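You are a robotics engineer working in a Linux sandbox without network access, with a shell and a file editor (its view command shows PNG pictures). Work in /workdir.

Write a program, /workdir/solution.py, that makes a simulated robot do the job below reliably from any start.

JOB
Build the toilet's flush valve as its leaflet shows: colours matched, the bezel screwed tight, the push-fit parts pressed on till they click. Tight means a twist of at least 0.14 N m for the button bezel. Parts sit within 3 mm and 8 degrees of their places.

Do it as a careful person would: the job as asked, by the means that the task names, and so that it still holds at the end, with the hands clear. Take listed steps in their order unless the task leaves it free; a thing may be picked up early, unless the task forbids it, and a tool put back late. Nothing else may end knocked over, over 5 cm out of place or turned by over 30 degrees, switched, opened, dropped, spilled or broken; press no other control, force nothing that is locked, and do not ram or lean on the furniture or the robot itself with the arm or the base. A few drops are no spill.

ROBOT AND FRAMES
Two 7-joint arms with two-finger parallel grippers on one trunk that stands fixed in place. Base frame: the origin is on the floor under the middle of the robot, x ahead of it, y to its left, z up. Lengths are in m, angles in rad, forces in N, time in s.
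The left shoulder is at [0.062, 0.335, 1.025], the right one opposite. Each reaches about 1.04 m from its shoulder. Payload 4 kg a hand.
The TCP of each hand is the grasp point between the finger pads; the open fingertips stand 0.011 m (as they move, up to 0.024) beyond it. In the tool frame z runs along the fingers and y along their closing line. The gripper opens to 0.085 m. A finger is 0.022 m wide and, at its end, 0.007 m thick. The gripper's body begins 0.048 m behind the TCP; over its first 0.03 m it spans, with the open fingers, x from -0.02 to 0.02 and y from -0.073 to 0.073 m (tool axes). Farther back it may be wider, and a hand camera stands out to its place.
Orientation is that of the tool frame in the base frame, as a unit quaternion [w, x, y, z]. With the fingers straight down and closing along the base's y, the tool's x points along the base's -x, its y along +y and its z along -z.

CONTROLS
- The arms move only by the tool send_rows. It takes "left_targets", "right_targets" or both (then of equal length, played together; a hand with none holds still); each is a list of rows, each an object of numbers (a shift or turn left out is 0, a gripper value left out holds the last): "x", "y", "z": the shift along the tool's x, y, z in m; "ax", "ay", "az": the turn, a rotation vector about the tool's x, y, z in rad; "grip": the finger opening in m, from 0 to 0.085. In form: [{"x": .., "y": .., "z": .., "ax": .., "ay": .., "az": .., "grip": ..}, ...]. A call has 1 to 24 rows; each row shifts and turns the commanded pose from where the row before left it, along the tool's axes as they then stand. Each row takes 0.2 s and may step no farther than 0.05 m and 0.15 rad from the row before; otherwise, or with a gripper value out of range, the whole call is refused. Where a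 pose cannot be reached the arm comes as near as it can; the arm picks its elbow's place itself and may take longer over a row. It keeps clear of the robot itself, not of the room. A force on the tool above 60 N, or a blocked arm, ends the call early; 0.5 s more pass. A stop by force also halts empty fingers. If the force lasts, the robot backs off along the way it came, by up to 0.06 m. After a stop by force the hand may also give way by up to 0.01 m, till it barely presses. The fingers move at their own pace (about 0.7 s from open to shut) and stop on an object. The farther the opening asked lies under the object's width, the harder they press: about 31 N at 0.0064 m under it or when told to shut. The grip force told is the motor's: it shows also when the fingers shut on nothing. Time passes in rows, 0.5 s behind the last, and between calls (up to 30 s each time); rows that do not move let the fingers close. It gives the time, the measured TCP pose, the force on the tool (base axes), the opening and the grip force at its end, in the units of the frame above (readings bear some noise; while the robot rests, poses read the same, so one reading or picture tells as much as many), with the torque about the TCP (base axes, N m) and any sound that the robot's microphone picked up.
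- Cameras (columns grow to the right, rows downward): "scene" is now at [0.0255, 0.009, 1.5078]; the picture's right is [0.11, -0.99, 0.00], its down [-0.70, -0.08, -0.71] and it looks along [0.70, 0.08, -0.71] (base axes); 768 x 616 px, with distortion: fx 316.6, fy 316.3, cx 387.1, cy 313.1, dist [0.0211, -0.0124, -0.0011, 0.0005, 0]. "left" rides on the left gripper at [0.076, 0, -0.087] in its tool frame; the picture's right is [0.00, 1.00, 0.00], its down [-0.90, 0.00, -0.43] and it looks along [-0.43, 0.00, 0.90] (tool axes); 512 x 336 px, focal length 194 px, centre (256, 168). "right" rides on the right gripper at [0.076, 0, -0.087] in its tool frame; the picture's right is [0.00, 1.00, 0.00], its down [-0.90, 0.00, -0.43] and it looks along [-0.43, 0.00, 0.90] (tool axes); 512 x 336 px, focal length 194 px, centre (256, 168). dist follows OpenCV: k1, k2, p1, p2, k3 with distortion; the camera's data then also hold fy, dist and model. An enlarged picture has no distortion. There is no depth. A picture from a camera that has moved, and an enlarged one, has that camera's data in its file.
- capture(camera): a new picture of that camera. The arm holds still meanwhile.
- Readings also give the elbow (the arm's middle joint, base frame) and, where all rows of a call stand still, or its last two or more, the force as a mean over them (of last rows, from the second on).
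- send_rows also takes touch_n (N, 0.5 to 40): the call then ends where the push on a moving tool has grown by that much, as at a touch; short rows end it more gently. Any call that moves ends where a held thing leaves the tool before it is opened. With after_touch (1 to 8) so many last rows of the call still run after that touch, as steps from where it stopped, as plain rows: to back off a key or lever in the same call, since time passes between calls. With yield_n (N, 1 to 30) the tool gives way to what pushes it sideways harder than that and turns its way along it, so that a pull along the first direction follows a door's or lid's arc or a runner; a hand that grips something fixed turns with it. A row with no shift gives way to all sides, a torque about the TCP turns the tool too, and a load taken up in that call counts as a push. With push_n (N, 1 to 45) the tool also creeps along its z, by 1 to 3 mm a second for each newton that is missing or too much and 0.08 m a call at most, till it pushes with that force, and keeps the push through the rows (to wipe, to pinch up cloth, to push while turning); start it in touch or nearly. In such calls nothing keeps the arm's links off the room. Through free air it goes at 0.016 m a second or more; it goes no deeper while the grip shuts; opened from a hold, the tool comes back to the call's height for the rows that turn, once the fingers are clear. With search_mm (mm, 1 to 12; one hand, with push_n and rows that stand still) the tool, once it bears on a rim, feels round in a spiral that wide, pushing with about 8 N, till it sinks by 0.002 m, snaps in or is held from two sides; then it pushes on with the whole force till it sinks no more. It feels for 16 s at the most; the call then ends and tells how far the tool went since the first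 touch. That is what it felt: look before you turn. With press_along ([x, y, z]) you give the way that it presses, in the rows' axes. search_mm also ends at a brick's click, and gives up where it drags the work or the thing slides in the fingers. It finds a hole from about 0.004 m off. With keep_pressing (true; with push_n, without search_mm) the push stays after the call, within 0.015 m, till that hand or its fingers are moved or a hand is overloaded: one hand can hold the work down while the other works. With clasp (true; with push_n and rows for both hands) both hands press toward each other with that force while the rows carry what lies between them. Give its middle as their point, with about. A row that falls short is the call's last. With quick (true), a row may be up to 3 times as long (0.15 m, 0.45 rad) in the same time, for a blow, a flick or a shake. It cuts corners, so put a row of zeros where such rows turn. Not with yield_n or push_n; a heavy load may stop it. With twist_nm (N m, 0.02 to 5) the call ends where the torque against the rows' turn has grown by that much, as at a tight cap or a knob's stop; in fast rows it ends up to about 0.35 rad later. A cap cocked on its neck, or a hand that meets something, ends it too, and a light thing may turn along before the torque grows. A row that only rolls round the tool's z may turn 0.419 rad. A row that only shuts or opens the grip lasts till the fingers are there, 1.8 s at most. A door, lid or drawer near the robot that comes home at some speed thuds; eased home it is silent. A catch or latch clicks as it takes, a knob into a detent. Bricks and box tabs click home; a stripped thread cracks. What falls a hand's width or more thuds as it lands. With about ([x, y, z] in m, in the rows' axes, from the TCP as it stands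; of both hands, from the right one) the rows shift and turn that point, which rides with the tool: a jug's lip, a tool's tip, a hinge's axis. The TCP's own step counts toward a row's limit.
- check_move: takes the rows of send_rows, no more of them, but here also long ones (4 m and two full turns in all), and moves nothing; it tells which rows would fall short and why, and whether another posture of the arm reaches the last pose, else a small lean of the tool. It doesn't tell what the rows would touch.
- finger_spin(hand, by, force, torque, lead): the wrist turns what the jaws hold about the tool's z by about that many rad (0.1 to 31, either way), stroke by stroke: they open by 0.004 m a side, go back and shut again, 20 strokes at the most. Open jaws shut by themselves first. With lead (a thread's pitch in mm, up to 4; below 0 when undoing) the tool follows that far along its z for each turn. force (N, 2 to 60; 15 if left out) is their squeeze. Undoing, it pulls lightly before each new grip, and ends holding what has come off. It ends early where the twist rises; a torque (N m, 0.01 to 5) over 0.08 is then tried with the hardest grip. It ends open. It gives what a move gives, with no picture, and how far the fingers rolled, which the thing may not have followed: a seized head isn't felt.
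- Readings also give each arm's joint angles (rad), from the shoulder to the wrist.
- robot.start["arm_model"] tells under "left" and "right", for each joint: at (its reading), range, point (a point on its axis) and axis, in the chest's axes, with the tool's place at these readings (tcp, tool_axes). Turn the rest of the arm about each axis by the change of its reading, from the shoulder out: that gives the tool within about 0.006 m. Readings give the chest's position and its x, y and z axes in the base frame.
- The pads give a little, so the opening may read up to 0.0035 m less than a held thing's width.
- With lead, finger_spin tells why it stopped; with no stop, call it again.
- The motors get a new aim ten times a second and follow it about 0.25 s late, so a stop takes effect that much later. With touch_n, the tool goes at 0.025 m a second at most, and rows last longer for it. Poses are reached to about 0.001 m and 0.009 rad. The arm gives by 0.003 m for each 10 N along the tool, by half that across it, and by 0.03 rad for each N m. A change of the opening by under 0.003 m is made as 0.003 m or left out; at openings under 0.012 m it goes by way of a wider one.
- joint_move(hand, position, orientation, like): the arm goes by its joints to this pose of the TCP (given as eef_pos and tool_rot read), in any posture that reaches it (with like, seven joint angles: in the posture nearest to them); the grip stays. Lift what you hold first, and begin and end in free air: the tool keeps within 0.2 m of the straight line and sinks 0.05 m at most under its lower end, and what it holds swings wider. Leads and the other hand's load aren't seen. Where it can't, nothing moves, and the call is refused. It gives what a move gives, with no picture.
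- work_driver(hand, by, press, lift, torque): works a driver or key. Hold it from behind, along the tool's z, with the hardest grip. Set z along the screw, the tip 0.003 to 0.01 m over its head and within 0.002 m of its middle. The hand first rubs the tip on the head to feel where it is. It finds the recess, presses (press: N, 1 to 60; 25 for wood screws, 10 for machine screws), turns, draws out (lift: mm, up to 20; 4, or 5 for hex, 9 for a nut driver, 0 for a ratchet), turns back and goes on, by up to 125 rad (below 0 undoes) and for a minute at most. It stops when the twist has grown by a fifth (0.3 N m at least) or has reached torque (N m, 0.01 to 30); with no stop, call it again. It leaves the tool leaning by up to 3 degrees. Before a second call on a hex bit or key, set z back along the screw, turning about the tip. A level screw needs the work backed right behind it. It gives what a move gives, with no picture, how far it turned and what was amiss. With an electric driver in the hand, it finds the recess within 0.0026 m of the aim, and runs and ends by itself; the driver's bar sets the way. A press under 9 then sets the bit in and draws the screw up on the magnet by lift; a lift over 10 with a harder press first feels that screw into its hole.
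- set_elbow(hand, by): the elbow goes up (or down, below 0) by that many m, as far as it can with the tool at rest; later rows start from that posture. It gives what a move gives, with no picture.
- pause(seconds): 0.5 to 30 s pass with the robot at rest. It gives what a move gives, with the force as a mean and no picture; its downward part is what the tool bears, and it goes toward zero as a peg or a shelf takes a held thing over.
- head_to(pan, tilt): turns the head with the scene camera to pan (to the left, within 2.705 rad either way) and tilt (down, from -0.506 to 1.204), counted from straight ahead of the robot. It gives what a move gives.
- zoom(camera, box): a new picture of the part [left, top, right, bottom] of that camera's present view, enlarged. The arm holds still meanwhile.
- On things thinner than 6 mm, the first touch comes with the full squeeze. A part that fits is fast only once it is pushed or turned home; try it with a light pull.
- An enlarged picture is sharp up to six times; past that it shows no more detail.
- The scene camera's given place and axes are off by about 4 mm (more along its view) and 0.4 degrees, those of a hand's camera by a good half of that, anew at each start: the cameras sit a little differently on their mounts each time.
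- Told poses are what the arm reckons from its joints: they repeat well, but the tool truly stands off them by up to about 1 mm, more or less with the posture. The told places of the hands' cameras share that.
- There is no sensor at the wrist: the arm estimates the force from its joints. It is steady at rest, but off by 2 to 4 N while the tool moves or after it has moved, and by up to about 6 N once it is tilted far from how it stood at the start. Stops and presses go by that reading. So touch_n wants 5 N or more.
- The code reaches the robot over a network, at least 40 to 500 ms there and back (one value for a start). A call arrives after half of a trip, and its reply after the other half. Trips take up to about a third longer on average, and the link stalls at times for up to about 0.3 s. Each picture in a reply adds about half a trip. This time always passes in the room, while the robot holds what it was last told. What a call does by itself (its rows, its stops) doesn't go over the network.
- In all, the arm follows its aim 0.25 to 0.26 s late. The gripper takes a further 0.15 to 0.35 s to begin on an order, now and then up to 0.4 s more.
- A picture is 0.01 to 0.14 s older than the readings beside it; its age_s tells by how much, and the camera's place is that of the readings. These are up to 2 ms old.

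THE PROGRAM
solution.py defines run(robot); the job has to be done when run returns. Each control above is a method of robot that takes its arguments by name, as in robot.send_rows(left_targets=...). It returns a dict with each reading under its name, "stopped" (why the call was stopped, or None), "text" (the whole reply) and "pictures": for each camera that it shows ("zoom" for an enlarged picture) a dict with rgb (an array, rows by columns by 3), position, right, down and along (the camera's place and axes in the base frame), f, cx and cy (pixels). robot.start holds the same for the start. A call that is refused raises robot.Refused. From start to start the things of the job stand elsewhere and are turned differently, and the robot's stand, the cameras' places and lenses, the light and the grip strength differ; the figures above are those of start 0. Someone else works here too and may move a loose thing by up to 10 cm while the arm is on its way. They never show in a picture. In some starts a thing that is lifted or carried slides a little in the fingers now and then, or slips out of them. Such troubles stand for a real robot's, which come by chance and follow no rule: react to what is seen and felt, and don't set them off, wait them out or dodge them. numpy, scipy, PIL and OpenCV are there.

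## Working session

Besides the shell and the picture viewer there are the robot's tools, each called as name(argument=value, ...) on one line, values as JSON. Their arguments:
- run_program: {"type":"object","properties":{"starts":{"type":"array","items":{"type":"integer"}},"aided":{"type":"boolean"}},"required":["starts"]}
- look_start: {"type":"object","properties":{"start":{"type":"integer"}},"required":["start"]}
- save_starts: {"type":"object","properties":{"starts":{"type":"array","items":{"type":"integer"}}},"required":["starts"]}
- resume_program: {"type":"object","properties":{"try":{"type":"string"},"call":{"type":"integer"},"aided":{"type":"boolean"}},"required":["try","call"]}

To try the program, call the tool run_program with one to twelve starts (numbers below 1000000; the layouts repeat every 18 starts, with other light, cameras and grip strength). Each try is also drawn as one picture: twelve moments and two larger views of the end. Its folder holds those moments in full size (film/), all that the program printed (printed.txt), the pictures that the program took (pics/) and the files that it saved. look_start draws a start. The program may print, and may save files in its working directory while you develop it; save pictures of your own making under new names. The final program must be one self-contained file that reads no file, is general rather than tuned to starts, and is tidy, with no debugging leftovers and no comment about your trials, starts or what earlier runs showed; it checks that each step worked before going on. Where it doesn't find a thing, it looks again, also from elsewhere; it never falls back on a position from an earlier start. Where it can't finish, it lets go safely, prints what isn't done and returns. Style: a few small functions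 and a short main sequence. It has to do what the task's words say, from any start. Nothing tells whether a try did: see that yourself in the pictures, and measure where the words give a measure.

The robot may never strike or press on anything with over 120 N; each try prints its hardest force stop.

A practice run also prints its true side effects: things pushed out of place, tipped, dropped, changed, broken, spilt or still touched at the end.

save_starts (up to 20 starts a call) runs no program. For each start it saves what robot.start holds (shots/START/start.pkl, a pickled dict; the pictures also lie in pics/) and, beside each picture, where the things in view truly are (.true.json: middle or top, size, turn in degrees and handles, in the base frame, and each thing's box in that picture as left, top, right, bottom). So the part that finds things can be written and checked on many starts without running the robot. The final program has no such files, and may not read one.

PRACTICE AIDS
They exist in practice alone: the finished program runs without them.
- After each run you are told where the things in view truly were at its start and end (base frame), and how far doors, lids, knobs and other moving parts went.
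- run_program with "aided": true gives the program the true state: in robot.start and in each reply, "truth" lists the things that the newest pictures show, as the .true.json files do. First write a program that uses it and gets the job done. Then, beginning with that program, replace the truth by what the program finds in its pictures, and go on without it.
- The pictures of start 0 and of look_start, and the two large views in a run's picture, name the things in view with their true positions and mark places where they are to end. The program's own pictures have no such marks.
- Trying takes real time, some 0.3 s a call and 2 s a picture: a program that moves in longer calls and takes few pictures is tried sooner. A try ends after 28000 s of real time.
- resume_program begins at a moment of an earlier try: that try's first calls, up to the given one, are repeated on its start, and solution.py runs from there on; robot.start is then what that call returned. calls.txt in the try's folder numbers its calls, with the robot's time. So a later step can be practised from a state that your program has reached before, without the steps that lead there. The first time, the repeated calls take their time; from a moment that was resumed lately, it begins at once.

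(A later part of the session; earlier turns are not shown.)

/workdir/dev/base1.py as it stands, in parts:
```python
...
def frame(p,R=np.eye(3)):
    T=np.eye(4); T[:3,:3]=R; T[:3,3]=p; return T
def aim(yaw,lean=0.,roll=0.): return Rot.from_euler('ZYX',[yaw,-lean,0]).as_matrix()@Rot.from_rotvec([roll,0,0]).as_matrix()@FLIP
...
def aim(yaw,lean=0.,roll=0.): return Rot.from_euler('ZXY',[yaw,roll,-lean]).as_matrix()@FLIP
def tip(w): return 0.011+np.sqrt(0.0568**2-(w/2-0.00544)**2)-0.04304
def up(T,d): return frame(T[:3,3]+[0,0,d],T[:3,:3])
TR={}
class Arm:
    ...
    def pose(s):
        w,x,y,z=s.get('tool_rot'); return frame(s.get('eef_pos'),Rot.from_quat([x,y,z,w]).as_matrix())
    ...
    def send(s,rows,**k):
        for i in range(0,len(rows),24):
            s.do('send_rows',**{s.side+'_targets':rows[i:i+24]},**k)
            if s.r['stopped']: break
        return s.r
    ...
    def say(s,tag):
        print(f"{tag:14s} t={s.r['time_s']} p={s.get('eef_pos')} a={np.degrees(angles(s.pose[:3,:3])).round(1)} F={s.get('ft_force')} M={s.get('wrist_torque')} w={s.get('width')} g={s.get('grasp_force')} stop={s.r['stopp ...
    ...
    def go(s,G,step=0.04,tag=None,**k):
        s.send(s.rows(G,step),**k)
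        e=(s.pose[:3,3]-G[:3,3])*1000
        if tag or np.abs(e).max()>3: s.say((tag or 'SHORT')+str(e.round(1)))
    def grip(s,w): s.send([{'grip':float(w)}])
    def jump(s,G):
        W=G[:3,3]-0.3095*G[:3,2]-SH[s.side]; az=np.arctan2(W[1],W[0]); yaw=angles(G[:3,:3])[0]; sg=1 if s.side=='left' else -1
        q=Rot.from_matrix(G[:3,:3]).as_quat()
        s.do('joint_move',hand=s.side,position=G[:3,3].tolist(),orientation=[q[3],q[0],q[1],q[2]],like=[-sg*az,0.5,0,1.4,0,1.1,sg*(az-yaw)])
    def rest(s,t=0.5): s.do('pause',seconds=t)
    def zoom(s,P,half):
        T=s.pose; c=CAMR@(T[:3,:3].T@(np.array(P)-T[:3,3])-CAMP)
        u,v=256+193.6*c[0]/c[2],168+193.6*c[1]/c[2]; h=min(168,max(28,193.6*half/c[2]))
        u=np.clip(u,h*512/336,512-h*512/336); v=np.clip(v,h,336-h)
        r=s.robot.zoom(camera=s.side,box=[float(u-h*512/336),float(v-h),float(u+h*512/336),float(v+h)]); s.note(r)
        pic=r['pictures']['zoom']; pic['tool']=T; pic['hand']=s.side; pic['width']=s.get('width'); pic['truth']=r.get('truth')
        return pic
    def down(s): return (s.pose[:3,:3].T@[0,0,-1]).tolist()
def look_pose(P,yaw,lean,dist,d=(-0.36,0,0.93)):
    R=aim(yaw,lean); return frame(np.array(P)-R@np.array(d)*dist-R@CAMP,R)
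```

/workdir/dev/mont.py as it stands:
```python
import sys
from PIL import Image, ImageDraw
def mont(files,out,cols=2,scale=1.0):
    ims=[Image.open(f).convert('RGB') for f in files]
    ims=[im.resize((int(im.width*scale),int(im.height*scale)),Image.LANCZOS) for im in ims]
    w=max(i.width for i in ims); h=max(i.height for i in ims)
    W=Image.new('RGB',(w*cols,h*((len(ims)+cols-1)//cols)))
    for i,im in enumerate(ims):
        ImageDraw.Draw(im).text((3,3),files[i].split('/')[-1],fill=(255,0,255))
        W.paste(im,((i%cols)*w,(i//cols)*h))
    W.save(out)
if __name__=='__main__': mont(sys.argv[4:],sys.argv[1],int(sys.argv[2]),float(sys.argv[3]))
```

run_program(starts=[8], aided=true)

```text
start 8: the program ran to its end; ended at 141 s after 129 calls; force stops 0; side effects: none; picture: runs/007_start8/film.png
truly, at the start (base frame, m): flush valve outlet middle [0.631, 0.126, 0.876], turned -87.0 degrees; seal washer middle [0.581, 0.323, 0.843], turned -85.0 degrees; lift piston middle [0.697, 0.389, 0.873], turned -138.0 degrees; blue float middle [0.653, -0.08, 0.85], turned 37.0 degrees; blue push rod middle [0.707, -0.317, 0.852], turned -58.0 degrees; green float middle [0.623, -0.163, 0.847], turned -92.0 degrees; green push rod middle [0.616, -0.343, 0.852], turned -83.0 degrees; valve cage middle [0.668, 0.501, 0.882], turned -85.0 degrees; valve head middle [0.566, 0.492, 0.849], turned -85.0 degrees; button bezel middle [0.595, 0.41, 0.841], turned 94.0 degrees; overflow tube middle [0.682, 0.331, 0.879], turned -85.0 degrees; overflow funnel middle [0.616, -0.221, 0.85], turned -14.0 degrees; float stop middle [0.671, -0.149, 0.838], turned -27.0 degrees; float stop middle [0.582, -0.149, 0.838], turned 51.0 degrees;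 large flush button middle [0.545, -0.277, 0.842], turned 21.0 degrees; small flush button middle [0.675, -0.313, 0.842], turned 75.0 degrees
truly, at the end (base frame, m): flush valve outlet middle [0.631, 0.126, 0.876], turned -87.0 degrees; seal washer middle [0.581, 0.323, 0.843], turned -85.0 degrees; lift piston middle [0.697, 0.389, 0.873], turned -138.0 degrees; blue float middle [0.653, -0.08, 0.85], turned 37.0 degrees; blue push rod middle [0.707, -0.317, 0.852], turned -58.0 degrees; green float middle [0.623, -0.163, 0.847], turned -92.0 degrees; green push rod middle [0.616, -0.343, 0.852], turned -83.0 degrees; valve cage middle [0.668, 0.501, 0.882], turned -85.0 degrees; valve head middle [0.566, 0.492, 0.849], turned -85.0 degrees; button bezel middle [0.595, 0.41, 0.841], turned 94.0 degrees; overflow tube middle [0.682, 0.331, 0.879], turned -85.0 degrees; overflow funnel middle [0.616, -0.221, 0.85], turned -14.0 degrees; float stop middle [0.671, -0.149, 0.838], turned -27.0 degrees; float stop middle [0.582, -0.149, 0.838], turned 51.0 degrees; large flush button middle [0.545, -0.277, 0.842], turned 21.0 degrees; small flush button middle [0.675, -0.313, 0.842], turned 75.0 degrees
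 0.1944 1.0498] [0.6004 0.1944 1.0497] [-0.23 17.02  0.03]
0.001 [0.6005 0.1933 1.0499] [0.6005 0.1933 1.0499] [-0.23 17.02  0.03]
-0.001 [0.6004 0.1944 1.0498] [0.6003 0.1943 1.0498] [-0.23 17.02  0.03]
-0.001 [0.6002 0.1954 1.05  ] [0.6001 0.1953 1.05  ] [-0.23 17.02  0.03]
-0.001 [0.6001 0.1966 1.0498] [0.6001 0.1965 1.0499] [-0.23 17.02  0.03]
-0.001 [0.5999 0.1974 1.0498] [0.5999 0.1973 1.0499] [-0.23 17.02  0.03]
-0.001 [0.5996 0.1982 1.0499] [0.5996 0.1981 1.05  ] [-0.23 17.02  0.03]
-0.001 [0.6007 0.1996 1.0501] [0.6006 0.1994 1.0501] [-0.23 17.02  0.03]
0 0 [-1.3  0.3  0.7] [-1.2  0.1  0.3] [0.26 0.3  0.19]
0 1 [ 1.  -0.2 -0.3] [ 0.8  0.  -0.2] [-0.18  0.06 -0.44]
0 2 [-0.2 -0.5 -0.3] [-0.2 -0.5 -0.2] [-0.1  -0.05  0.13]
0 3 [-0.4  0.4 -0.4] [-0.4  0.6  0. ] [ 0.36 -0.05  0.06]
1 0 [0.2 0.2 0.3] [ 0.1 -0.2  0.1] [-0.27 -0.05  0.29]
1 1 [0.2 0.1 0.2] [ 0.1 -0.1  0.2] [ 0.22 -0.11 -0.25]
1 2 [ 0.1 -0.1  0.1] [ 0.1 -0.1  0.1] [ 0.22 -0.11 -0.25]
1 3 [ 0.1  0.  -0.9] [ 0.1  0.2 -0.8] [-0.27 -0.05  0.29]
2 0 [-0.4 -0.   0.4] [0.1 0.1 0.2] [-0.08  0.25 -0.24]
2 1 [-1.  -0.1  0.4] [-0.9 -0.1  0.3] [-0.07 -0.2  -0.15]
2 2 [ 0.5 -0.1  0.2] [ 0.4 -0.1  0.3] [ 0.01 -0.08  0.41]
2 3 [ 0.2  0.1 -0.6] [ 0.2  0.1 -0.8] [-0.07  0.27 -0.13]
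3 0 [-0.2  0.3  0.6] [-0.3  0.1  0.1] [ 0.17  0.06 -0.31]
3 1 [-0.   0.1  0.2] [0.1 0.3 0. ] [ 0.13 -0.21  0.39]
3 2 [0.2 0.3 0.2] [-0.   0.3  0.1] [ 0.17  0.06 -0.31]
3 3 [ 0.3 -1.2 -0.1] [ 0.3 -1.   0. ] [-0.45  0.32  0.2 ]
4 0 [0.  0.9 0.3] [-0.2  0.9  0.2] [ 0.1  -0.04  0.1 ]
4 1 [ 0.3 -0.3  0.1] [ 0.2 -0.2  0. ] [ 0.25 -0.03  0.08]
4 2 [ 0.2 -0.2 -0.2] [ 0.2 -0.3 -0.2] [-0.27 -0.08  0.05]
4 3 [ 0.3 -0.5 -0.1] [ 0.2 -0.4 -0.3] [ 0.11 -0.15  0.14]
5 0 [-0.5  0.5  0.9] [-0.4  0.7  0.5] [-0.17  0.2  -0.3 ]
5 1 [-0.6 -0.5 -0.5] [-0.5 -0.5 -0.4] [-0.14 -0.1  -0.14]
5 2 [-0.1  0.8  0.2] [-0.2  0.5  0.3] [ 0.38 -0.05 -0.11]
5 3 [ 0.2 -0.5  0.1] [ 0.2 -0.4  0.3] [-0.14 -0.1  -0.14]
w              t=128.2 p=[0.5199, 0.0497, 1.0304] a=[-89.8  -0.1   0.2] F=[0.7, 1.4, -0.6] M=[-0.24, 0.13, -0.04] w=0.0853 g=0.1 stop=None 
w              t=130.7 p=[0.5199, 0.0497, 1.0304] a=[-89.8  -0.1   0.2] F=[0.6, 1.3, -0.6] M=[-0.23, 0.11, -0.03] w=0.0603 g=0.0 stop=None 
w              t=133.2 p=[0.5199, 0.0497, 1.0304] a=[-89.8  -0.1   0.2] F=[0.6, 1.3, -0.6] M=[-0.24, 0.11, -0.04] w=0.0351 g=0.1 stop=None 
w              t=135.5 p=[0.5199, 0.0496, 1.0304] a=[-89.8  -0.1   0.2] F=[0.6, 1.3, -0.7] M=[-0.24, 0.12, -0.04] w=0.0153 g=0.0 stop=None
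```

```bash
cd /workdir; d=$(ls -d runs/*|tail -1); cut -c1-220 $d/printed.txt | head -70; python3 dev/mont.py /tmp/a.png 3 1.0 $d/pics/*zoom.png
```

```text
park           t=6.9 p=[0.3998, -0.4504, 1.1] a=[-0.1 11.5  0.4] F=[-1.8, 0.4, 0.3] M=[0.0, -0.19, -0.08] w=0.0853 g=0.0 stop=None 
park           t=15.8 p=[0.6002, 0.2, 1.0504] a=[-0.2 17.   0. ] F=[0.8, 0.9, 2.1] M=[-0.04, 0.23, -0.02] w=0.0853 g=0.0 stop=None 
[0.286, 0.393, 0.012, 1.395, 0.086, 1.072, -0.304]
0.0001 [0.6002 0.2001 1.0505] [0.6002 0.2001 1.0505] [-0.23 17.02  0.03]
0.0001 [0.6002 0.2001 1.0505] [0.6002 0.2001 1.0505] [-0.23 17.02  0.03]
0.0001 [0.6002 0.2001 1.0505] [0.6002 0.2001 1.0505] [-0.23 17.02  0.03]
0.0001 [0.6002 0.2001 1.0505] [0.6002 0.2001 1.0505] [-0.23 17.02  0.03]
0.0001 [0.6002 0.2001 1.0505] [0.6002 0.2001 1.0505] [-0.23 17.02  0.03]
0.0001 [0.6005 0.199  1.0504] [0.6005 0.1991 1.0503] [-0.23 17.02  0.03]
0.0003 [0.6005 0.1991 1.0503] [0.6005 0.1991 1.0503] [-0.23 17.02  0.03]
0.0003 [0.6005 0.1991 1.0503] [0.6005 0.1991 1.0503] [-0.23 17.02  0.03]
0.0003 [0.6005 0.1991 1.0503] [0.6005 0.1991 1.0503] [-0.23 17.02  0.03]
0.0003 [0.6006 0.198  1.0503] [0.6006 0.1981 1.0502] [-0.23 17.02  0.03]
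0.0003 [0.6006 0.1981 1.0502] [0.6007 0.1981 1.0502] [-0.23 17.02  0.03]
0.0003 [0.6007 0.1981 1.0502] [0.6006 0.1981 1.0502] [-0.23 17.02  0.03]
-0.0003 [0.6006 0.1981 1.0502] [0.6006 0.1981 1.0502] [-0.23 17.02  0.03]
-0.0003 [0.6006 0.1981 1.0502] [0.6006 0.1981 1.0502] [-0.23 17.02  0.03]
-0.0003 [0.6006 0.1981 1.0502] [0.6007 0.1981 1.0502] [-0.23 17.02  0.03]
-0.0003 [0.6004 0.1992 1.0504] [0.6004 0.1991 1.0504] [-0.23 17.02  0.03]
-0.0003 [0.6004 0.1991 1.0504] [0.6004 0.1991 1.0504] [-0.23 17.02  0.03]
-0.0003 [0.6004 0.1991 1.0504] [0.6004 0.1991 1.0504] [-0.23 17.02  0.03]
0.001 [0.6004 0.1991 1.0504] [0.6004 0.1991 1.0504] [-0.23 17.02  0.03]
0.001 [0.5997 0.1974 1.0492] [0.5996 0.1976 1.0496] [-0.23 17.02  0.03]
0.001 [0.5999 0.1961 1.0499] [0.6    0.1962 1.0498] [-0.23 17.02  0.03]
0.001 [0.6    0.1952 1.0498] [0.6    0.1953 1.0497] [-0.23 17.02  0.03]
0.001 [0.6004 0.1944 1.0498] [0.6004 0.1944 1.0497] [-0.23 17.02  0.03]
0.001 [0.6005 0.1933 1.0499] [0.6005 0.1933 1.0499] [-0.23 17.02  0.03]
-0.001 [0.6004 0.1944 1.0498] [0.6003 0.1943 1.0498] [-0.23 17.02  0.03]
-0.001 [0.6002 0.1954 1.05  ] [0.6001 0.1953 1.05  ] [-0.23 17.02  0.03]
-0.001 [0.6001 0.1966 1.0498] [0.6001 0.1965 1.0499] [-0.23 17.02  0.03]
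-0.001 [0.5999 0.1974 1.0498] [0.5999 0.1973 1.0499] [-0.23 17.02  0.03]
-0.001 [0.5996 0.1982 1.0499] [0.5996 0.1981 1.05  ] [-0.23 17.02  0.03]
-0.001 [0.6007 0.1996 1.0501] [0.6006 0.1994 1.0501] [-0.23 17.02  0.03]
0 0 [-1.3  0.3  0.7] [-1.2  0.1  0.3] [0.26 0.3  0.19]
0 1 [ 1.  -0.2 -0.3] [ 0.8  0.  -0.2] [-0.18  0.06 -0.44]
0 2 [-0.2 -0.5 -0.3] [-0.2 -0.5 -0.2] [-0.1  -0.05  0.13]
0 3 [-0.4  0.4 -0.4] [-0.4  0.6  0. ] [ 0.36 -0.05  0.06]
1 0 [0.2 0.2 0.3] [ 0.1 -0.2  0.1] [-0.27 -0.05  0.29]
1 1 [0.2 0.1 0.2] [ 0.1 -0.1  0.2] [ 0.22 -0.11 -0.25]
1 2 [ 0.1 -0.1  0.1] [ 0.1 -0.1  0.1] [ 0.22 -0.11 -0.25]
1 3 [ 0.1  0.  -0.9] [ 0.1  0.2 -0.8] [-0.27 -0.05  0.29]
2 0 [-0.4 -0.   0.4] [0.1 0.1 0.2] [-0.08  0.25 -0.24]
2 1 [-1.  -0.1  0.4] [-0.9 -0.1  0.3] [-0.07 -0.2  -0.15]
2 2 [ 0.5 -0.1  0.2] [ 0.4 -0.1  0.3] [ 0.01 -0.08  0.41]
2 3 [ 0.2  0.1 -0.6] [ 0.2  0.1 -0.8] [-0.07  0.27 -0.13]
3 0 [-0.2  0.3  0.6] [-0.3  0.1  0.1] [ 0.17  0.06 -0.31]
3 1 [-0.   0.1  0.2] [0.1 0.3 0. ] [ 0.13 -0.21  0.39]
3 2 [0.2 0.3 0.2] [-0.   0.3  0.1] [ 0.17  0.06 -0.31]
3 3 [ 0.3 -1.2 -0.1] [ 0.3 -1.   0. ] [-0.45  0.32  0.2 ]
4 0 [0.  0.9 0.3] [-0.2  0.9  0.2] [ 0.1  -0.04  0.1 ]
4 1 [ 0.3 -0.3  0.1] [ 0.2 -0.2  0. ] [ 0.25 -0.03  0.08]
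4 2 [ 0.2 -0.2 -0.2] [ 0.2 -0.3 -0.2] [-0.27 -0.08  0.05]
4 3 [ 0.3 -0.5 -0.1] [ 0.2 -0.4 -0.3] [ 0.11 -0.15  0.14]
5 0 [-0.5  0.5  0.9] [-0.4  0.7  0.5] [-0.17  0.2  -0.3 ]
5 1 [-0.6 -0.5 -0.5] [-0.5 -0.5 -0.4] [-0.14 -0.1  -0.14]
5 2 [-0.1  0.8  0.2] [-0.2  0.5  0.3] [ 0.38 -0.05 -0.11]
5 3 [ 0.2 -0.5  0.1] [ 0.2 -0.4  0.3] [-0.14 -0.1  -0.14]
w              t=128.2 p=[0.5199, 0.0497, 1.0304] a=[-89.8  -0.1   0.2] F=[0.7, 1.4, -0.6] M=[-0.24, 0.13, -0.04] w=0.0853 g=0.1 stop=None 
w              t=130.7 p=[0.5199, 0.0497, 1.0304] a=[-89.8  -0.1   0.2] F=[0.6, 1.3, -0.6] M=[-0.23, 0.11, -0.03] w=0.0603 g=0.0 stop=None 
w              t=133.2 p=[0.5199, 0.0497, 1.0304] a=[-89.8  -0.1   0.2] F=[0.6, 1.3, -0.6] M=[-0.24, 0.11, -0.04] w=0.0351 g=0.1 stop=None 
w              t=135.5 p=[0.5199, 0.0496, 1.0304] a=[-89.8  -0.1   0.2] F=[0.6, 1.3, -0.7] M=[-0.24, 0.12, -0.04] w=0.0153 g=0.0 stop=None 
```

View /tmp/a.png

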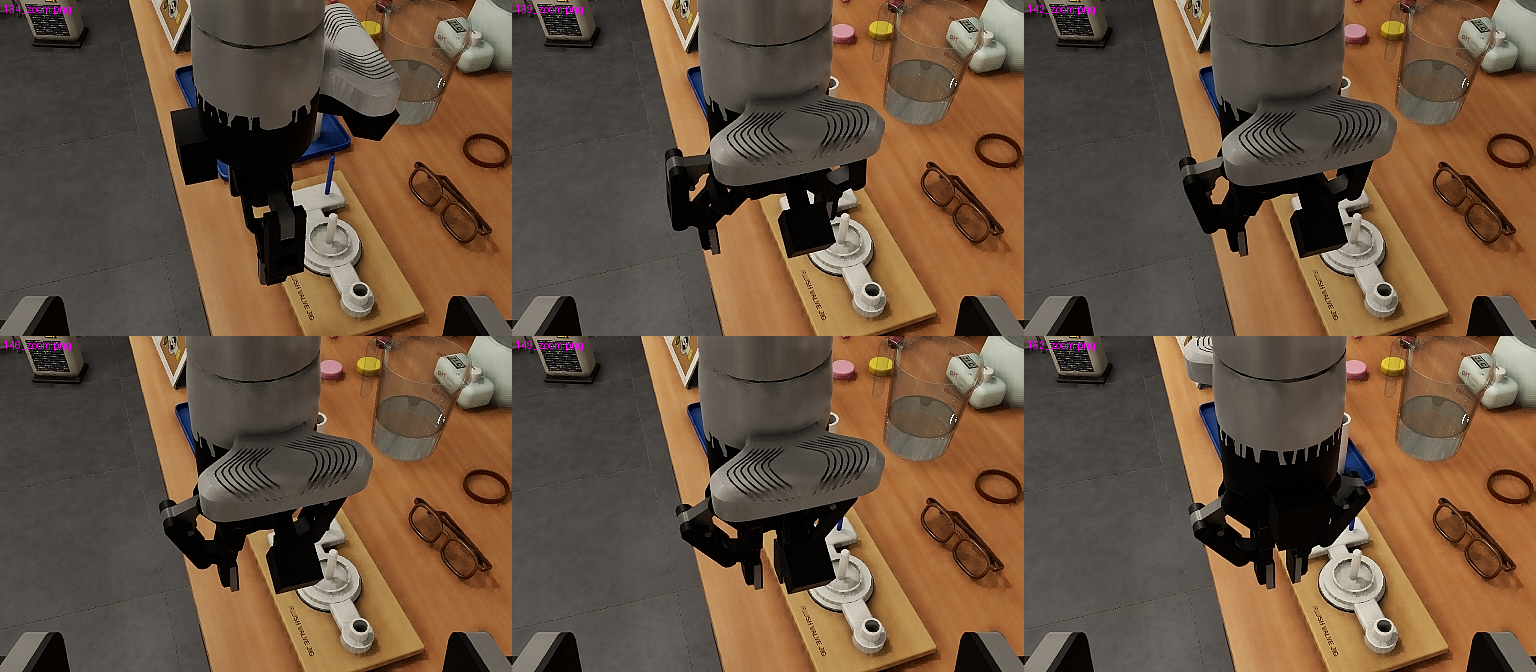

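```bash
cd /workdir; cat > dev/exp1.py <<'E'
OUT=[]
def T_(n): return TR[n]
def base(n):
    t=TR[n]; return np.array([t['centre'][0],t['centre'][1],t['foot_top_z'][0]])
def show(n):
    t=TR[n]; print('   truth',n,t['centre'],t['yaw'],t['tilt'],t['foot_top_z'])
def settle(A,hold,target,tol=0.00035):
    for i in range(5):
        e=target-(A.pose@hold)[:3,3]; e[2]=0
        if np.linalg.norm(e)<tol: break
        d=A.pose[:3,:3].T@e*0.8; A.send([dict(x=d[0],y=d[1],z=d[2])])
    print('   settle',i,(e*1000).round(2))
def pick(A,n,dia,low,yaw,lean,safe=1.03):
    B=base(n); R=aim(yaw,lean); g=low+0.008*np.cos(lean)+0.011*abs(np.sin(lean))
    G=frame(B+[0,0,g]-R[:,2]*(tip(dia)-0.008),R)
    A.go(frame([*A.pose[:2,3],max(safe,A.pose[2,3])],A.pose[:3,:3])); A.grip(min(0.085,dia+0.012))
    A.go(frame([*G[:2,3],safe],R)); A.go(up(G,0.03)); A.go(G,step=0.01,touch_n=8); 
    hold=np.linalg.inv(G)@frame(B); settle(A,hold,B)
    A.grip(max(0,dia-0.008)); A.say('grip '+n)
    hold=np.linalg.inv(A.pose)@frame(B)
    A.go(up(A.pose,0.03),step=0.01); A.go(frame([*G[:2,3],safe+g],R))
    return hold
def side(O,A,hold,n,h,half):
    P=(A.pose@hold)[:3,3]+[0,0,h/2]; sg=1 if O.side=='right' else -1
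    O.go(look_pose(P,sg*1.35,2.0,0.24)); O.rest()
    p=O.zoom(P,half); p.update(name=n,kind='side',part=A.pose@hold); OUT.append(p)
def place(A,hold,n,dia,S,engage,yaw,lean,push=0,O=None,h=0.03,half=0.04,drop=0.0):
    R=aim(yaw,lean); G=frame(S-R@hold[:3,3],R)
    A.go(frame([*G[:2,3],max(A.pose[2,3],G[2,3]+engage+0.03)],R))
    A.go(up(G,engage+0.02)); A.rest()
    p=A.zoom(S+[0,0,engage+0.02+h/2],max(0.04,half)); p.update(name=n,kind='own',part=A.pose@hold); OUT.append(p); show(n)
    if O is not None:
        P=S+[0,0,engage+0.012+h/2]; p=O.zoom(P,half+0.008); p.update(name=n,kind='side',part=A.pose@hold); OUT.append(p)
    A.go(up(G,engage+0.003),step=0.01); settle(A,hold,S)
    A.go(up(A.pose,-(A.pose[2,3]-G[2,3])+drop-(0 if drop else 0.003)),step=0.005,touch_n=6); A.say('down'); print('   above seat',((A.pose@hold)[2,3]-S[2])*1000)
    if push:
        for f in push:
            A.send([{}]*10,push_n=f,press_along=A.down()); A.say('push%d'%f); print('   above seat',((A.pose@hold)[2,3]-S[2])*1000)
            if 'click' in A.r['text']: break
    A.grip(min(0.085,dia+0.012)); A.say('open')
    A.go(up(A.pose,0.05),step=0.02)
    p=A.zoom(S+[0,0,h/2],0.07); p.update(name=n,kind='after'); OUT.append(p); show(n); show('flush valve outlet')
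E
cat dev/base1.py dev/exp1.py - > solution.py <<'E'
def run(robot):
    L=Arm(robot,'left'); R=Arm(robot,'right')
    J=base('flush valve outlet'); jy=np.radians(T_('flush valve outlet')['yaw'])
    R.jump(frame([0.4,-0.45,1.1],aim(0,0.2)))
    L.jump(frame([0.55,0.3,1.05],aim(0,0.3))); L.zoom([0.62,0.38,0.85],0.2)
    R.jump(look_pose(J+[0,0,0.13],1.15,1.85,0.33)); R.say('obs')
    Z=lambda z: J+[0,0,z]
    try:
        h=pick(L,'seal washer',0.042,-0.001,0,0.35); place(L,h,'seal washer',0.042,Z(0.030),0.05,-0.3,0.35,O=R,h=0.005,half=0.025,drop=0.010)
        h=pick(L,'lift piston',0.025,0.058,0,0.35); place(L,h,'lift piston',0.025,Z(0.035),0.045,-0.3,0.35,O=R,h=0.082,half=0.05,push=[10])
        h=pick(L,'valve cage',0.057,0.075,0.3,0.35); place(L,h,'valve cage',0.057,Z(0.0305),0.087,-0.3,0.35,O=R,h=0.1,half=0.06,push=[10,15,20,25,30,35])
        hy=np.radians(T_('valve head')['yaw'])
        h=pick(L,'valve head',0.049,0.021,0.0,0.35); place(L,h,'valve head',0.057,Z(0.1225),0.008,jy-hy,0.35,O=R,h=0.034,half=0.03,push=[10,15,20,25,30,35])
        L.go(frame([0.6,0.3,1.08],aim(0,0)))
        h=pick(L,'button bezel',0.057,0.008,0.0,0.0); place(L,h,'button bezel',0.057,Z(0.1425),0.014,0,0.0,O=R,h=0.018,half=0.03)
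    finally:
        pickle.dump(OUT,open('pics.pkl','wb'))
E
```

```text
(no output)
```

run_program(starts=[8], aided=true)

```text
start 8: the program crashed; ended at 16 s after 4 calls; force stops 0; side effects: none; picture: runs/008_start8/film.png
truly, at the start (base frame, m): flush valve outlet middle [0.631, 0.126, 0.876], turned -87.0 degrees; seal washer middle [0.581, 0.323, 0.843], turned -85.0 degrees; lift piston middle [0.697, 0.389, 0.873], turned -138.0 degrees; blue float middle [0.653, -0.08, 0.85], turned 37.0 degrees; blue push rod middle [0.707, -0.317, 0.852], turned -58.0 degrees; green float middle [0.623, -0.163, 0.847], turned -92.0 degrees; green push rod middle [0.616, -0.343, 0.852], turned -83.0 degrees; valve cage middle [0.668, 0.501, 0.882], turned -85.0 degrees; valve head middle [0.566, 0.492, 0.849], turned -85.0 degrees; button bezel middle [0.595, 0.41, 0.841], turned 94.0 degrees; overflow tube middle [0.682, 0.331, 0.879], turned -85.0 degrees; overflow funnel middle [0.616, -0.221, 0.85], turned -14.0 degrees; float stop middle [0.671, -0.149, 0.838], turned -27.0 degrees; float stop middle [0.582, -0.149, 0.838], turned 51.0 degrees; large flush button middle [0.545, -0.277, 0.842], turned 21.0 degrees; small flush button middle [0.675, -0.313, 0.842], turned 75.0 degrees
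truly, at the end (base frame, m): flush valve outlet middle [0.631, 0.126, 0.876], turned -87.0 degrees; seal washer middle [0.581, 0.323, 0.843], turned -85.0 degrees; lift piston middle [0.697, 0.389, 0.873], turned -138.0 degrees; blue float middle [0.653, -0.08, 0.85], turned 37.0 degrees; blue push rod middle [0.707, -0.317, 0.852], turned -58.0 degrees; green float middle [0.623, -0.163, 0.847], turned -92.0 degrees; green push rod middle [0.616, -0.343, 0.852], turned -83.0 degrees; valve cage middle [0.668, 0.501, 0.882], turned -85.0 degrees; valve head middle [0.566, 0.492, 0.849], turned -85.0 degrees; button bezel middle [0.595, 0.41, 0.841], turned 94.0 degrees; overflow tube middle [0.682, 0.331, 0.879], turned -85.0 degrees; overflow funnel middle [0.616, -0.221, 0.85], turned -14.0 degrees; float stop middle [0.671, -0.149, 0.838], turned -27.0 degrees; float stop middle [0.582, -0.149, 0.838], turned 51.0 degrees; large flush button middle [0.545, -0.277, 0.842], turned 21.0 degrees; small flush button middle [0.675, -0.313, 0.842], turned 75.0 degrees
Traceback (most recent call last):
  File "solution.py", line 114, in run
    R.jump(look_pose(J+[0,0,0.13],1.15,1.85,0.33)); R.say('obs')
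    ~~~~~~^^^^^^^^^^^^^^^^^^^^^^^^^^^^^^^^^^^^^^^^
  File "solution.py", line 55, in jump
    s.do('joint_move',hand=s.side,position=G[:3,3].tolist(),orientation=[q[3],q[0],q[1],q[2]],like=[-sg*az,0.5,0,1.4,0,1.1,sg*(az-yaw)])
    ~~~~^^^^^^^^^^^^^^^^^^^^^^^^^^^^^^^^^^^^^^^^^^^^^^^^^^^^^^^^^^^^^^^^^^^^^^^^^^^^^^^^^^^^^^^^^^^^^^^^^^^^^^^^^^^^^^^^^^^^^^^^^^^^^^^^
  File "solution.py", line 27, in do
    s.r=getattr(s.robot,name)(**k); s.note(s.r); return s.r
        ~~~~~~~~~~~~~~~~~~~~~^^^^^
Refused: it found no way there; nothing moved
```

```bash
cd /workdir; d=$(ls -d runs/*|tail -1); cut -c1-300 $d/printed.txt | head -90; python3 dev/mont.py /tmp/a.png 3 1.0 $(ls $d/pics/*zoom.png | tail -n +2)
```

```text
Traceback (most recent call last):
  File "solution.py", line 114, in run
    R.jump(look_pose(J+[0,0,0.13],1.15,1.85,0.33)); R.say('obs')
    ~~~~~~^^^^^^^^^^^^^^^^^^^^^^^^^^^^^^^^^^^^^^^^
  File "solution.py", line 55, in jump
    s.do('joint_move',hand=s.side,position=G[:3,3].tolist(),orientation=[q[3],q[0],q[1],q[2]],like=[-sg*az,0.5,0,1.4,0,1.1,sg*(az-yaw)])
    ~~~~^^^^^^^^^^^^^^^^^^^^^^^^^^^^^^^^^^^^^^^^^^^^^^^^^^^^^^^^^^^^^^^^^^^^^^^^^^^^^^^^^^^^^^^^^^^^^^^^^^^^^^^^^^^^^^^^^^^^^^^^^^^^^^^^
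  File "solution.py", line 27, in do
    s.r=getattr(s.robot,name)(**k); s.note(s.r); return s.r
        ~~~~~~~~~~~~~~~~~~~~~^^^^^
Refused: it found no way there; nothing movedTraceback (most recent call last):
  File "/workdir/dev/mont.py", line 12, in <module>
    if __name__=='__main__': mont(sys.argv[4:],sys.argv[1],int(sys.argv[2]),float(sys.argv[3]))
                             ~~~~^^^^^^^^^^^^^^^^^^^^^^^^^^^^^^^^^^^^^^^^^^^^^^^^^^^^^^^^^^^^^^
  File "/workdir/dev/mont.py", line 6, in mont
    w=max(i.width for i in ims); h=max(i.height for i in ims)
ValueError: max() iterable argument is empty
```

View /tmp/a.png

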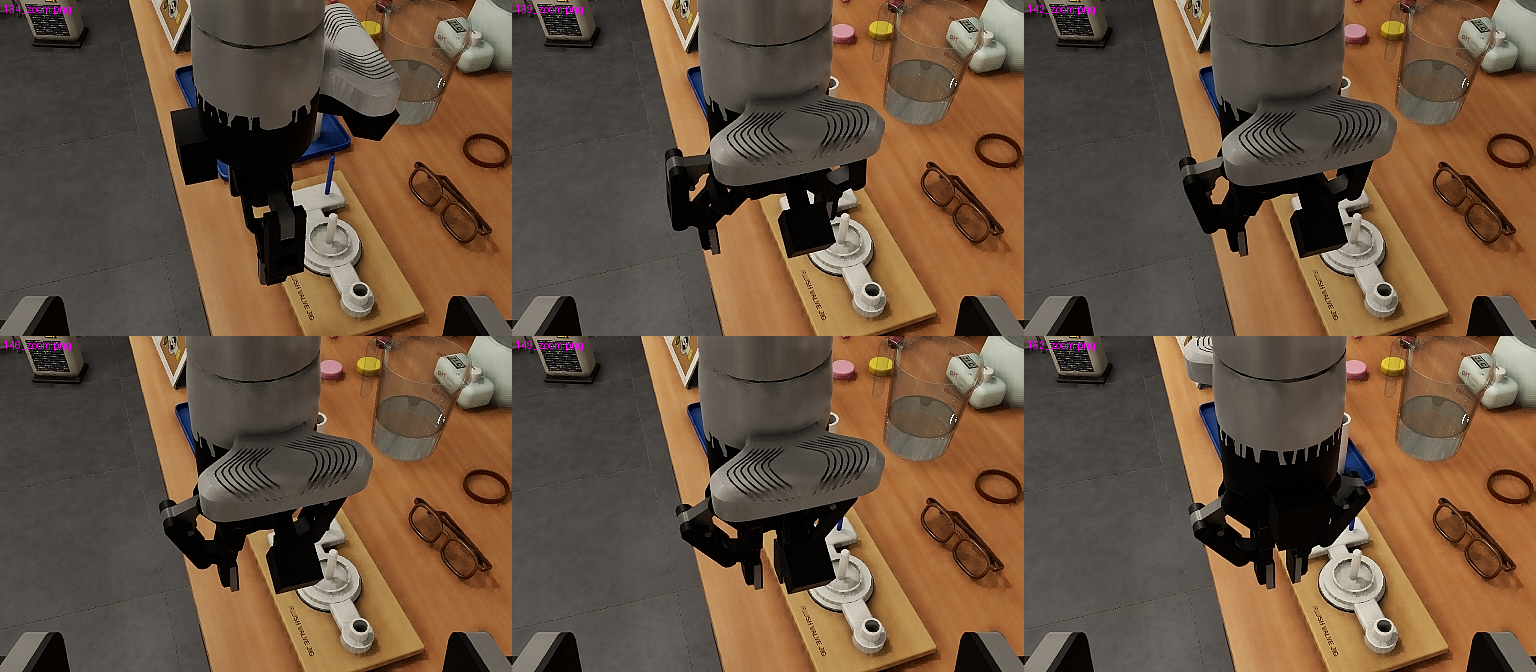

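```bash
cd /workdir; sed -i 's/R.jump(look_pose(J+\[0,0,0.13\],1.15,1.85,0.33))/R.jump(frame([0.5,-0.2,1.05],aim(-2.0,-0.5))); R.go(look_pose(J+[0,0,0.11],-1.95,-1.0,0.30))/' solution.py; tail -16 solution.py | head -5
```

```text
    L=Arm(robot,'left'); R=Arm(robot,'right')
    J=base('flush valve outlet'); jy=np.radians(T_('flush valve outlet')['yaw'])
    R.jump(frame([0.4,-0.45,1.1],aim(0,0.2)))
    L.jump(frame([0.55,0.3,1.05],aim(0,0.3))); L.zoom([0.62,0.38,0.85],0.2)
    R.jump(frame([0.5,-0.2,1.05],aim(-2.0,-0.5))); R.go(look_pose(J+[0,0,0.11],-1.95,-1.0,0.30)); R.say('obs')
```

run_program(starts=[8], aided=true)

```text
start 8: the program ran to its end; ended at 190 s after 137 calls; force stops 0; side effects: none; picture: runs/009_start8/film.png
truly, at the start (base frame, m): flush valve outlet middle [0.631, 0.126, 0.876], turned -87.0 degrees; seal washer middle [0.581, 0.323, 0.843], turned -85.0 degrees; lift piston middle [0.697, 0.389, 0.873], turned -138.0 degrees; blue float middle [0.653, -0.08, 0.85], turned 37.0 degrees; blue push rod middle [0.707, -0.317, 0.852], turned -58.0 degrees; green float middle [0.623, -0.163, 0.847], turned -92.0 degrees; green push rod middle [0.616, -0.343, 0.852], turned -83.0 degrees; valve cage middle [0.668, 0.501, 0.882], turned -85.0 degrees; valve head middle [0.566, 0.492, 0.849], turned -85.0 degrees; button bezel middle [0.595, 0.41, 0.841], turned 94.0 degrees; overflow tube middle [0.682, 0.331, 0.879], turned -85.0 degrees; overflow funnel middle [0.616, -0.221, 0.85], turned -14.0 degrees; float stop middle [0.671, -0.149, 0.838], turned -27.0 degrees; float stop middle [0.582, -0.149, 0.838], turned 51.0 degrees; large flush button middle [0.545, -0.277, 0.842], turned 21.0 degrees; small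 flush button middle [0.675, -0.313, 0.842], turned 75.0 degrees
truly, at the end (base frame, m): flush valve outlet middle [0.631, 0.126, 0.876], turned -87.0 degrees; seal washer middle [0.631, 0.126, 0.86], turned -104.0 degrees; lift piston middle [0.631, 0.126, 0.904], turned -155.0 degrees; blue float middle [0.653, -0.08, 0.85], turned 37.0 degrees; blue push rod middle [0.707, -0.317, 0.852], turned -58.0 degrees; green float middle [0.623, -0.163, 0.847], turned -92.0 degrees; green push rod middle [0.616, -0.343, 0.852], turned -83.0 degrees; valve cage middle [0.631, 0.126, 0.908], turned -120.0 degrees; valve head middle [0.631, 0.126, 0.967], turned -88.0 degrees; button bezel middle [0.631, 0.126, 0.985], turned 93.0 degrees; overflow tube middle [0.682, 0.331, 0.879], turned -85.0 degrees; overflow funnel middle [0.616, -0.221, 0.85], turned -14.0 degrees; float stop middle [0.671, -0.149, 0.838], turned -27.0 degrees; float stop middle [0.582, -0.149, 0.838], turned 51.0 degrees; large flush button middle [0.545, -0.277, 0.842], turned 21.0 degrees; small flush button middle [0.675, -0.313, 0.842], turned 75.0 degrees
0] M=[0.24, 0.31, 0.06] w=0.0484 g=25.3 stop=None 
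   above seat -0.8092661089265096
push25         t=156.1 p=[0.6269, 0.1263, 0.994] a=[-1.9 21.1 -0. ] F=[-4.9, 2.6, 24.3] M=[0.32, 0.25, 0.14] w=0.0484 g=24.6 stop=None heard: snap
   above seat -1.5989560460248908
push30         t=158.6 p=[0.6269, 0.1263, 0.9939] a=[-1.9 21.2 -0. ] F=[-6.5, 3.3, 29.5] M=[0.34, 0.31, 0.15] w=0.0484 g=25.3 stop=None 
   above seat -1.6882141725519384
push35         t=161.2 p=[0.6269, 0.1262, 0.9939] a=[-1.9 21.4  0. ] F=[-8.1, 4.1, 34.7] M=[0.38, 0.37, 0.16] w=0.0484 g=24.8 stop=None 
   above seat -1.6662200957453521
open           t=163.2 p=[0.6268, 0.1264, 0.9938] a=[-1.9 21.3  0. ] F=[1.5, -0.1, 0.9] M=[0.13, 0.29, 0.13] w=0.0687 g=0.0 stop=None 
SHORT[  0.2   0.  -27.3] t=164.3 p=[0.627, 0.1264, 1.0165] a=[-1.9 19.7 -0.3] F=[0.6, -0.2, 0.1] M=[0.13, 0.13, -0.03] w=0.0687 g=0.1 stop=None 
   truth valve head [0.631, 0.126, 0.967] -88.0 0 [0.95, 0.984]
   truth flush valve outlet [0.631, 0.126, 0.876] -87.0 0 [0.828, 0.925]
   settle 4 [-0.64 -0.02  0.  ]
grip button bezel t=177.7 p=[0.5948, 0.4095, 0.8598] a=[0.3 0.  0.5] F=[2.0, 1.0, 0.0] M=[-0.17, 0.33, 0.01] w=0.0573 g=31.5 stop=None 
   truth button bezel [0.632, 0.126, 1.013] 93.0 0 [1.004, 1.022]
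   settle 0 [ 0.19 -0.22  0.  ]
SHORT[0.6 0.1 8.7] t=187.4 p=[0.6311, 0.1261, 1.004] a=[ 0.2  0.3 -0. ] F=[0.2, 0.8, 0.6] M=[-0.09, 0.0, 0.06] w=0.0573 g=31.3 stop=stopped in row 4 (left hand): the force on the tool changed by as much as was asked; the commanded pose now lies on the row's line, as far along as the tool got stopped in row 4 (left hand): the force on the tool changed by as much as was asked; the commanded pose now lies on the row's line, as far along as the tool got
down           t=187.4 p=[0.6311, 0.1261, 1.004] a=[ 0.2  0.3 -0. ] F=[0.2, 0.8, 0.6] M=[-0.09, 0.0, 0.06] w=0.0573 g=31.3 stop=stopped in row 4 (left hand): the force on the tool changed by as much as was asked; the commanded pose now lies on the row's line, as far along as the tool got stopped in row 4 (left hand): the force on the tool changed by as much as was asked; the commanded pose now lies on the row's line, as far along as the tool got
   above seat 5.698605569576909
open           t=188.8 p=[0.6311, 0.1261, 1.004] a=[ 0.2  0.2 -0. ] F=[0.1, 1.0, 0.2] M=[-0.14, 0.03, 0.02] w=0.0692 g=0.1 stop=None 
   truth button bezel [0.631, 0.126, 0.985] 93.0 0 [0.976, 0.994]
   truth flush valve outlet [0.631, 0.126, 0.876] -87.0 0 [0.828, 0.925]
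```

```bash
cd /workdir; d=$(ls -d runs/*|tail -1); cut -c1-300 $d/printed.txt | head -90; python3 dev/mont.py /tmp/a.png 3 1.0 $(ls $d/pics/*zoom.png | tail -n +2)
```

```text
obs            t=24.3 p=[0.5643, -0.0399, 1.0149] a=[-111.7  -57.1    0. ] F=[0.4, -1.6, -0.1] M=[-0.04, -0.07, -0.12] w=0.0853 g=0.0 stop=None 
   settle 0 [ 0.   -0.05  0.  ]
grip seal washer t=31.9 p=[0.5758, 0.323, 0.865] a=[-0.2 20.   0.2] F=[0.9, -0.4, 1.2] M=[0.21, 0.21, 0.07] w=0.042 g=27.9 stop=None 
   truth seal washer [0.63, 0.126, 0.93] -102.0 0 [0.928, 0.933]
   settle 0 [ 0.2  -0.28  0.  ]
down           t=42.1 p=[0.626, 0.1274, 0.8916] a=[-17.   19.9  -0.2] F=[1.8, 0.3, 0.7] M=[-0.08, 0.21, -0.03] w=0.042 g=27.8 stop=None 
   above seat 9.59172463628799
open           t=43.3 p=[0.626, 0.1274, 0.8917] a=[-17.   19.9  -0.2] F=[1.0, 0.3, 1.1] M=[-0.08, 0.24, -0.02] w=0.054 g=0.1 stop=None 
   truth seal washer [0.631, 0.126, 0.86] -104.0 0 [0.858, 0.863]
   truth flush valve outlet [0.631, 0.126, 0.876] -87.0 0 [0.828, 0.925]
   settle 4 [0.03 0.46 0.  ]
grip lift piston t=56.7 p=[0.6912, 0.3878, 0.9165] a=[ 0.1 20.2  0.6] F=[-0.7, 0.6, 1.7] M=[-0.09, -0.01, -0.18] w=0.0224 g=18.8 stop=None 
   truth lift piston [0.631, 0.125, 0.969] -155.0 0 [0.928, 1.01]
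   settle 4 [0.71 0.78 0.  ]
down           t=71.3 p=[0.626, 0.1281, 0.9473] a=[-17.5  20.3  -0. ] F=[1.4, 0.1, 3.8] M=[0.06, 0.25, -0.04] w=0.0224 g=18.4 stop=None 
   above seat -0.19626828813767982
push10         t=73.9 p=[0.6261, 0.128, 0.9473] a=[-17.4  20.7   0.1] F=[0.5, 1.0, 10.0] M=[0.11, 0.26, 0.0] w=0.0224 g=19.1 stop=None 
   above seat -0.14528452741191522
open           t=75.4 p=[0.6258, 0.1281, 0.9473] a=[-17.4  20.7   0.1] F=[1.7, -0.6, 0.7] M=[0.11, 0.15, 0.07] w=0.0368 g=0.0 stop=None 
SHORT[-0.7 -0.6 -7.1] t=76.6 p=[0.6251, 0.1275, 0.9902] a=[-17.6  20.2  -0.1] F=[1.4, 1.5, -0.3] M=[-0.13, 0.19, -0.08] w=0.0368 g=0.0 stop=None 
   truth lift piston [0.632, 0.126, 0.904] -155.0 0 [0.863, 0.945]
   truth flush valve outlet [0.631, 0.126, 0.876] -87.0 0 [0.828, 0.925]
   settle 4 [-0.45 -0.    0.  ]
grip valve cage t=89.4 p=[0.664, 0.4995, 0.929] a=[17.2 19.7  0.2] F=[1.1, -0.3, 0.5] M=[0.11, 0.2, -0.04] w=0.058 g=26.7 stop=None 
   truth valve cage [0.629, 0.126, 1.016] -119.0 0 [0.966, 1.066]
   settle 0 [0.01 0.25 0.  ]
SHORT[-0.1  0.5  3.8] t=102.4 p=[0.6265, 0.1277, 0.9563] a=[-17.   20.1   0.1] F=[2.4, -0.2, 2.7] M=[-0.11, 0.41, -0.11] w=0.058 g=26.4 stop=stopped in row 19 (left hand): the force on the tool changed by as much as was asked; the commanded pose now lies on the row's line, as far along as the tool g
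down           t=102.4 p=[0.6265, 0.1277, 0.9563] a=[-17.   20.1   0.1] F=[2.4, -0.2, 2.7] M=[-0.11, 0.41, -0.11] w=0.058 g=26.4 stop=stopped in row 19 (left hand): the force on the tool changed by as much as was asked; the commanded pose now lies on the row's line, as far along as the tool got stop
   above seat 0.833281369683303
push10         t=105.0 p=[0.6269, 0.1274, 0.956] a=[-17.4  20.3   0.1] F=[1.0, 0.4, 9.7] M=[0.23, 0.28, 0.01] w=0.058 g=26.7 stop=None 
   above seat 0.5455525938200534
push15         t=107.5 p=[0.6275, 0.1272, 0.9561] a=[-17.5  20.7   0.1] F=[0.1, 0.1, 14.5] M=[0.21, 0.27, 0.03] w=0.058 g=26.6 stop=None 
   above seat 0.6925202456615764
push20         t=110.1 p=[0.628, 0.1269, 0.9559] a=[-17.4  21.    0.1] F=[-0.3, 1.0, 19.3] M=[0.24, 0.25, 0.02] w=0.058 g=26.7 stop=None 
   above seat 0.5170188331586889
push25         t=112.6 p=[0.6289, 0.1265, 0.9423] a=[-17.6  21.2  -0.1] F=[0.2, 0.5, 19.7] M=[0.05, 0.23, 0.02] w=0.058 g=28.0 stop=None 
   above seat -13.051038935858127
push30         t=115.2 p=[0.629, 0.127, 0.9274] a=[-17.4  21.6   0.2] F=[-2.8, 2.3, 29.1] M=[0.23, 0.23, -0.02] w=0.058 g=27.5 stop=None heard: snap
   above seat -27.913336202632145
push35         t=117.8 p=[0.6291, 0.1269, 0.927] a=[-17.3  21.8   0.1] F=[-4.1, 3.3, 34.3] M=[0.19, 0.3, -0.03] w=0.058 g=27.9 stop=None 
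   above seat -28.281466520711284
open           t=119.8 p=[0.6291, 0.127, 0.927] a=[-17.3  21.8   0.1] F=[0.8, 0.3, 0.9] M=[0.12, 0.28, -0.09] w=0.0692 g=0.0 stop=None 
SHORT[ -2.9   0.4 -25.6] t=120.9 p=[0.6262, 0.1274, 0.9514] a=[-17.4  20.1   0.2] F=[0.8, -0.5, 0.1] M=[0.04, 0.09, -0.14] w=0.0692 g=0.0 stop=None 
   truth valve cage [0.631, 0.126, 0.908] -120.0 0 [0.858, 0.958]
   truth flush valve outlet [0.631, 0.126, 0.876] -87.0 0 [0.828, 0.925]
   settle 3 [-0.02  0.2   0.  ]
grip valve head t=132.6 p=[0.5615, 0.4919, 0.8772] a=[-0.1 19.9  0.1] F=[0.3, 0.2, 1.0] M=[0.02, 0.08, -0.1] w=0.0489 g=24.6 stop=None 
   truth valve head [0.631, 0.126, 0.995] -87.0 0 [0.978, 1.012]
   settle 4 [-0.59 -0.36  0.  ]
SHORT[-0.2 -0.3  4. ] t=145.8 p=[0.6266, 0.1261, 0.9967] a=[-2.2 20.2 -0.1] F=[1.6, 0.7, 5.1] M=[0.12, 0.19, -0.02] w=0.0489 g=25.2 stop=None 
down           t=145.8 p=[0.6266, 0.1261, 0.9967] a=[-2.2 20.2 -0.1] F=[1.6, 0.7, 5.1] M=[0.12, 0.19, -0.02] w=0.0489 g=25.2 stop=None 
   above seat 1.0197346593164847
push10         t=148.4 p=[0.6266, 0.1259, 0.9966] a=[-2.1 20.6 -0.1] F=[0.1, 1.1, 10.0] M=[0.14, 0.2, 0.0] w=0.0489 g=24.3 stop=None 
   above seat 0.9581323224682192
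push15         t=150.9 p=[0.6268, 0.1259, 0.9963] a=[-2.1 20.9 -0.1] F=[-1.7, 1.9, 14.7] M=[0.14, 0.16, 0.0] w=0.0489 g=24.8 stop=None 
   above seat 0.6802306410843562
push20         t=153.5 p=[0.6273, 0.126, 0.9948] a=[-1.9 21.  -0.1] F=[-2.3, 2.0, 20.0] M=[0.24, 0.31, 0.06] w=0.0484 g=25.3 stop=None 
   above seat -0.8092661089265096
push25         t=156.1 p=[0.6269, 0.1263, 0.994] a=[-1.9 21.1 -0. ] F=[-4.9, 2.6, 24.3] M=[0.32, 0.25, 0.14] w=0.0484 g=24.6 stop=None heard: snap
   above seat -1.5989560460248908
push30         t=158.6 p=[0.6269, 0.1263, 0.9939] a=[-1.9 21.2 -0. ] F=[-6.5, 3.3, 29.5] M=[0.34, 0.31, 0.15] w=0.0484 g=25.3 stop=None 
   above seat -1.6882141725519384
push35         t=161.2 p=[0.6269, 0.1262, 0.9939] a=[-1.9 21.4  0. ] F=[-8.1, 4.1, 34.7] M=[0.38, 0.37, 0.16] w=0.0484 g=24.8 stop=None 
   above seat -1.6662200957453521
open           t=163.2 p=[0.6268, 0.1264, 0.9938] a=[-1.9 21.3  0. ] F=[1.5, -0.1, 0.9] M=[0.13, 0.29, 0.13] w=0.0687 g=0.0 stop=None 
SHORT[  0.2   0.  -27.3] t=164.3 p=[0.627, 0.1264, 1.0165] a=[-1.9 19.7 -0.3] F=[0.6, -0.2, 0.1] M=[0.13, 0.13, -0.03] w=0.0687 g=0.1 stop=None 
   truth valve head [0.631, 0.126, 0.967] -88.0 0 [0.95, 0.984]
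   truth flush valve outlet [0.631, 0.126, 0.876] -87.0 0 [0.828, 0.925]
   settle 4 [-0.64 -0.02  0.  ]
grip button bezel t=177.7 p=[0.5948, 0.4095, 0.8598] a=[0.3 0.  0.5] F=[2.0, 1.0, 0.0] M=[-0.17, 0.33, 0.01] w=0.0573 g=31.5 stop=None 
   truth button bezel [0.632, 0.126, 1.013] 93.0 0 [1.004, 1.022]
   settle 0 [ 0.19 -0.22  0.  ]
SHORT[0.6 0.1 8.7] t=187.4 p=[0.6311, 0.1261, 1.004] a=[ 0.2  0.3 -0. ] F=[0.2, 0.8, 0.6] M=[-0.09, 0.0, 0.06] w=0.0573 g=31.3 stop=stopped in row 4 (left hand): the force on the tool changed by as much as was asked; the commanded pose now lies on the row's line, as far along as the tool got stopped
down           t=187.4 p=[0.6311, 0.1261, 1.004] a=[ 0.2  0.3 -0. ] F=[0.2, 0.8, 0.6] M=[-0.09, 0.0, 0.06] w=0.0573 g=31.3 stop=stopped in row 4 (left hand): the force on the tool changed by as much as was asked; the commanded pose now lies on the row's line, as far along as the tool got stopped in 
   above seat 5.698605569576909
open           t=188.8 p=[0.6311, 0.1261, 1.004] a=[ 0.2  0.2 -0. ] F=[0.1, 1.0, 0.2] M=[-0.14, 0.03, 0.02] w=0.0692 g=0.1 stop=None 
   truth button bezel [0.631, 0.126, 0.985] 93.0 0 [0.976, 0.994]
   truth flush valve outlet [0.631, 0.126, 0.876] -87.0 0 [0.828, 0.925]
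```

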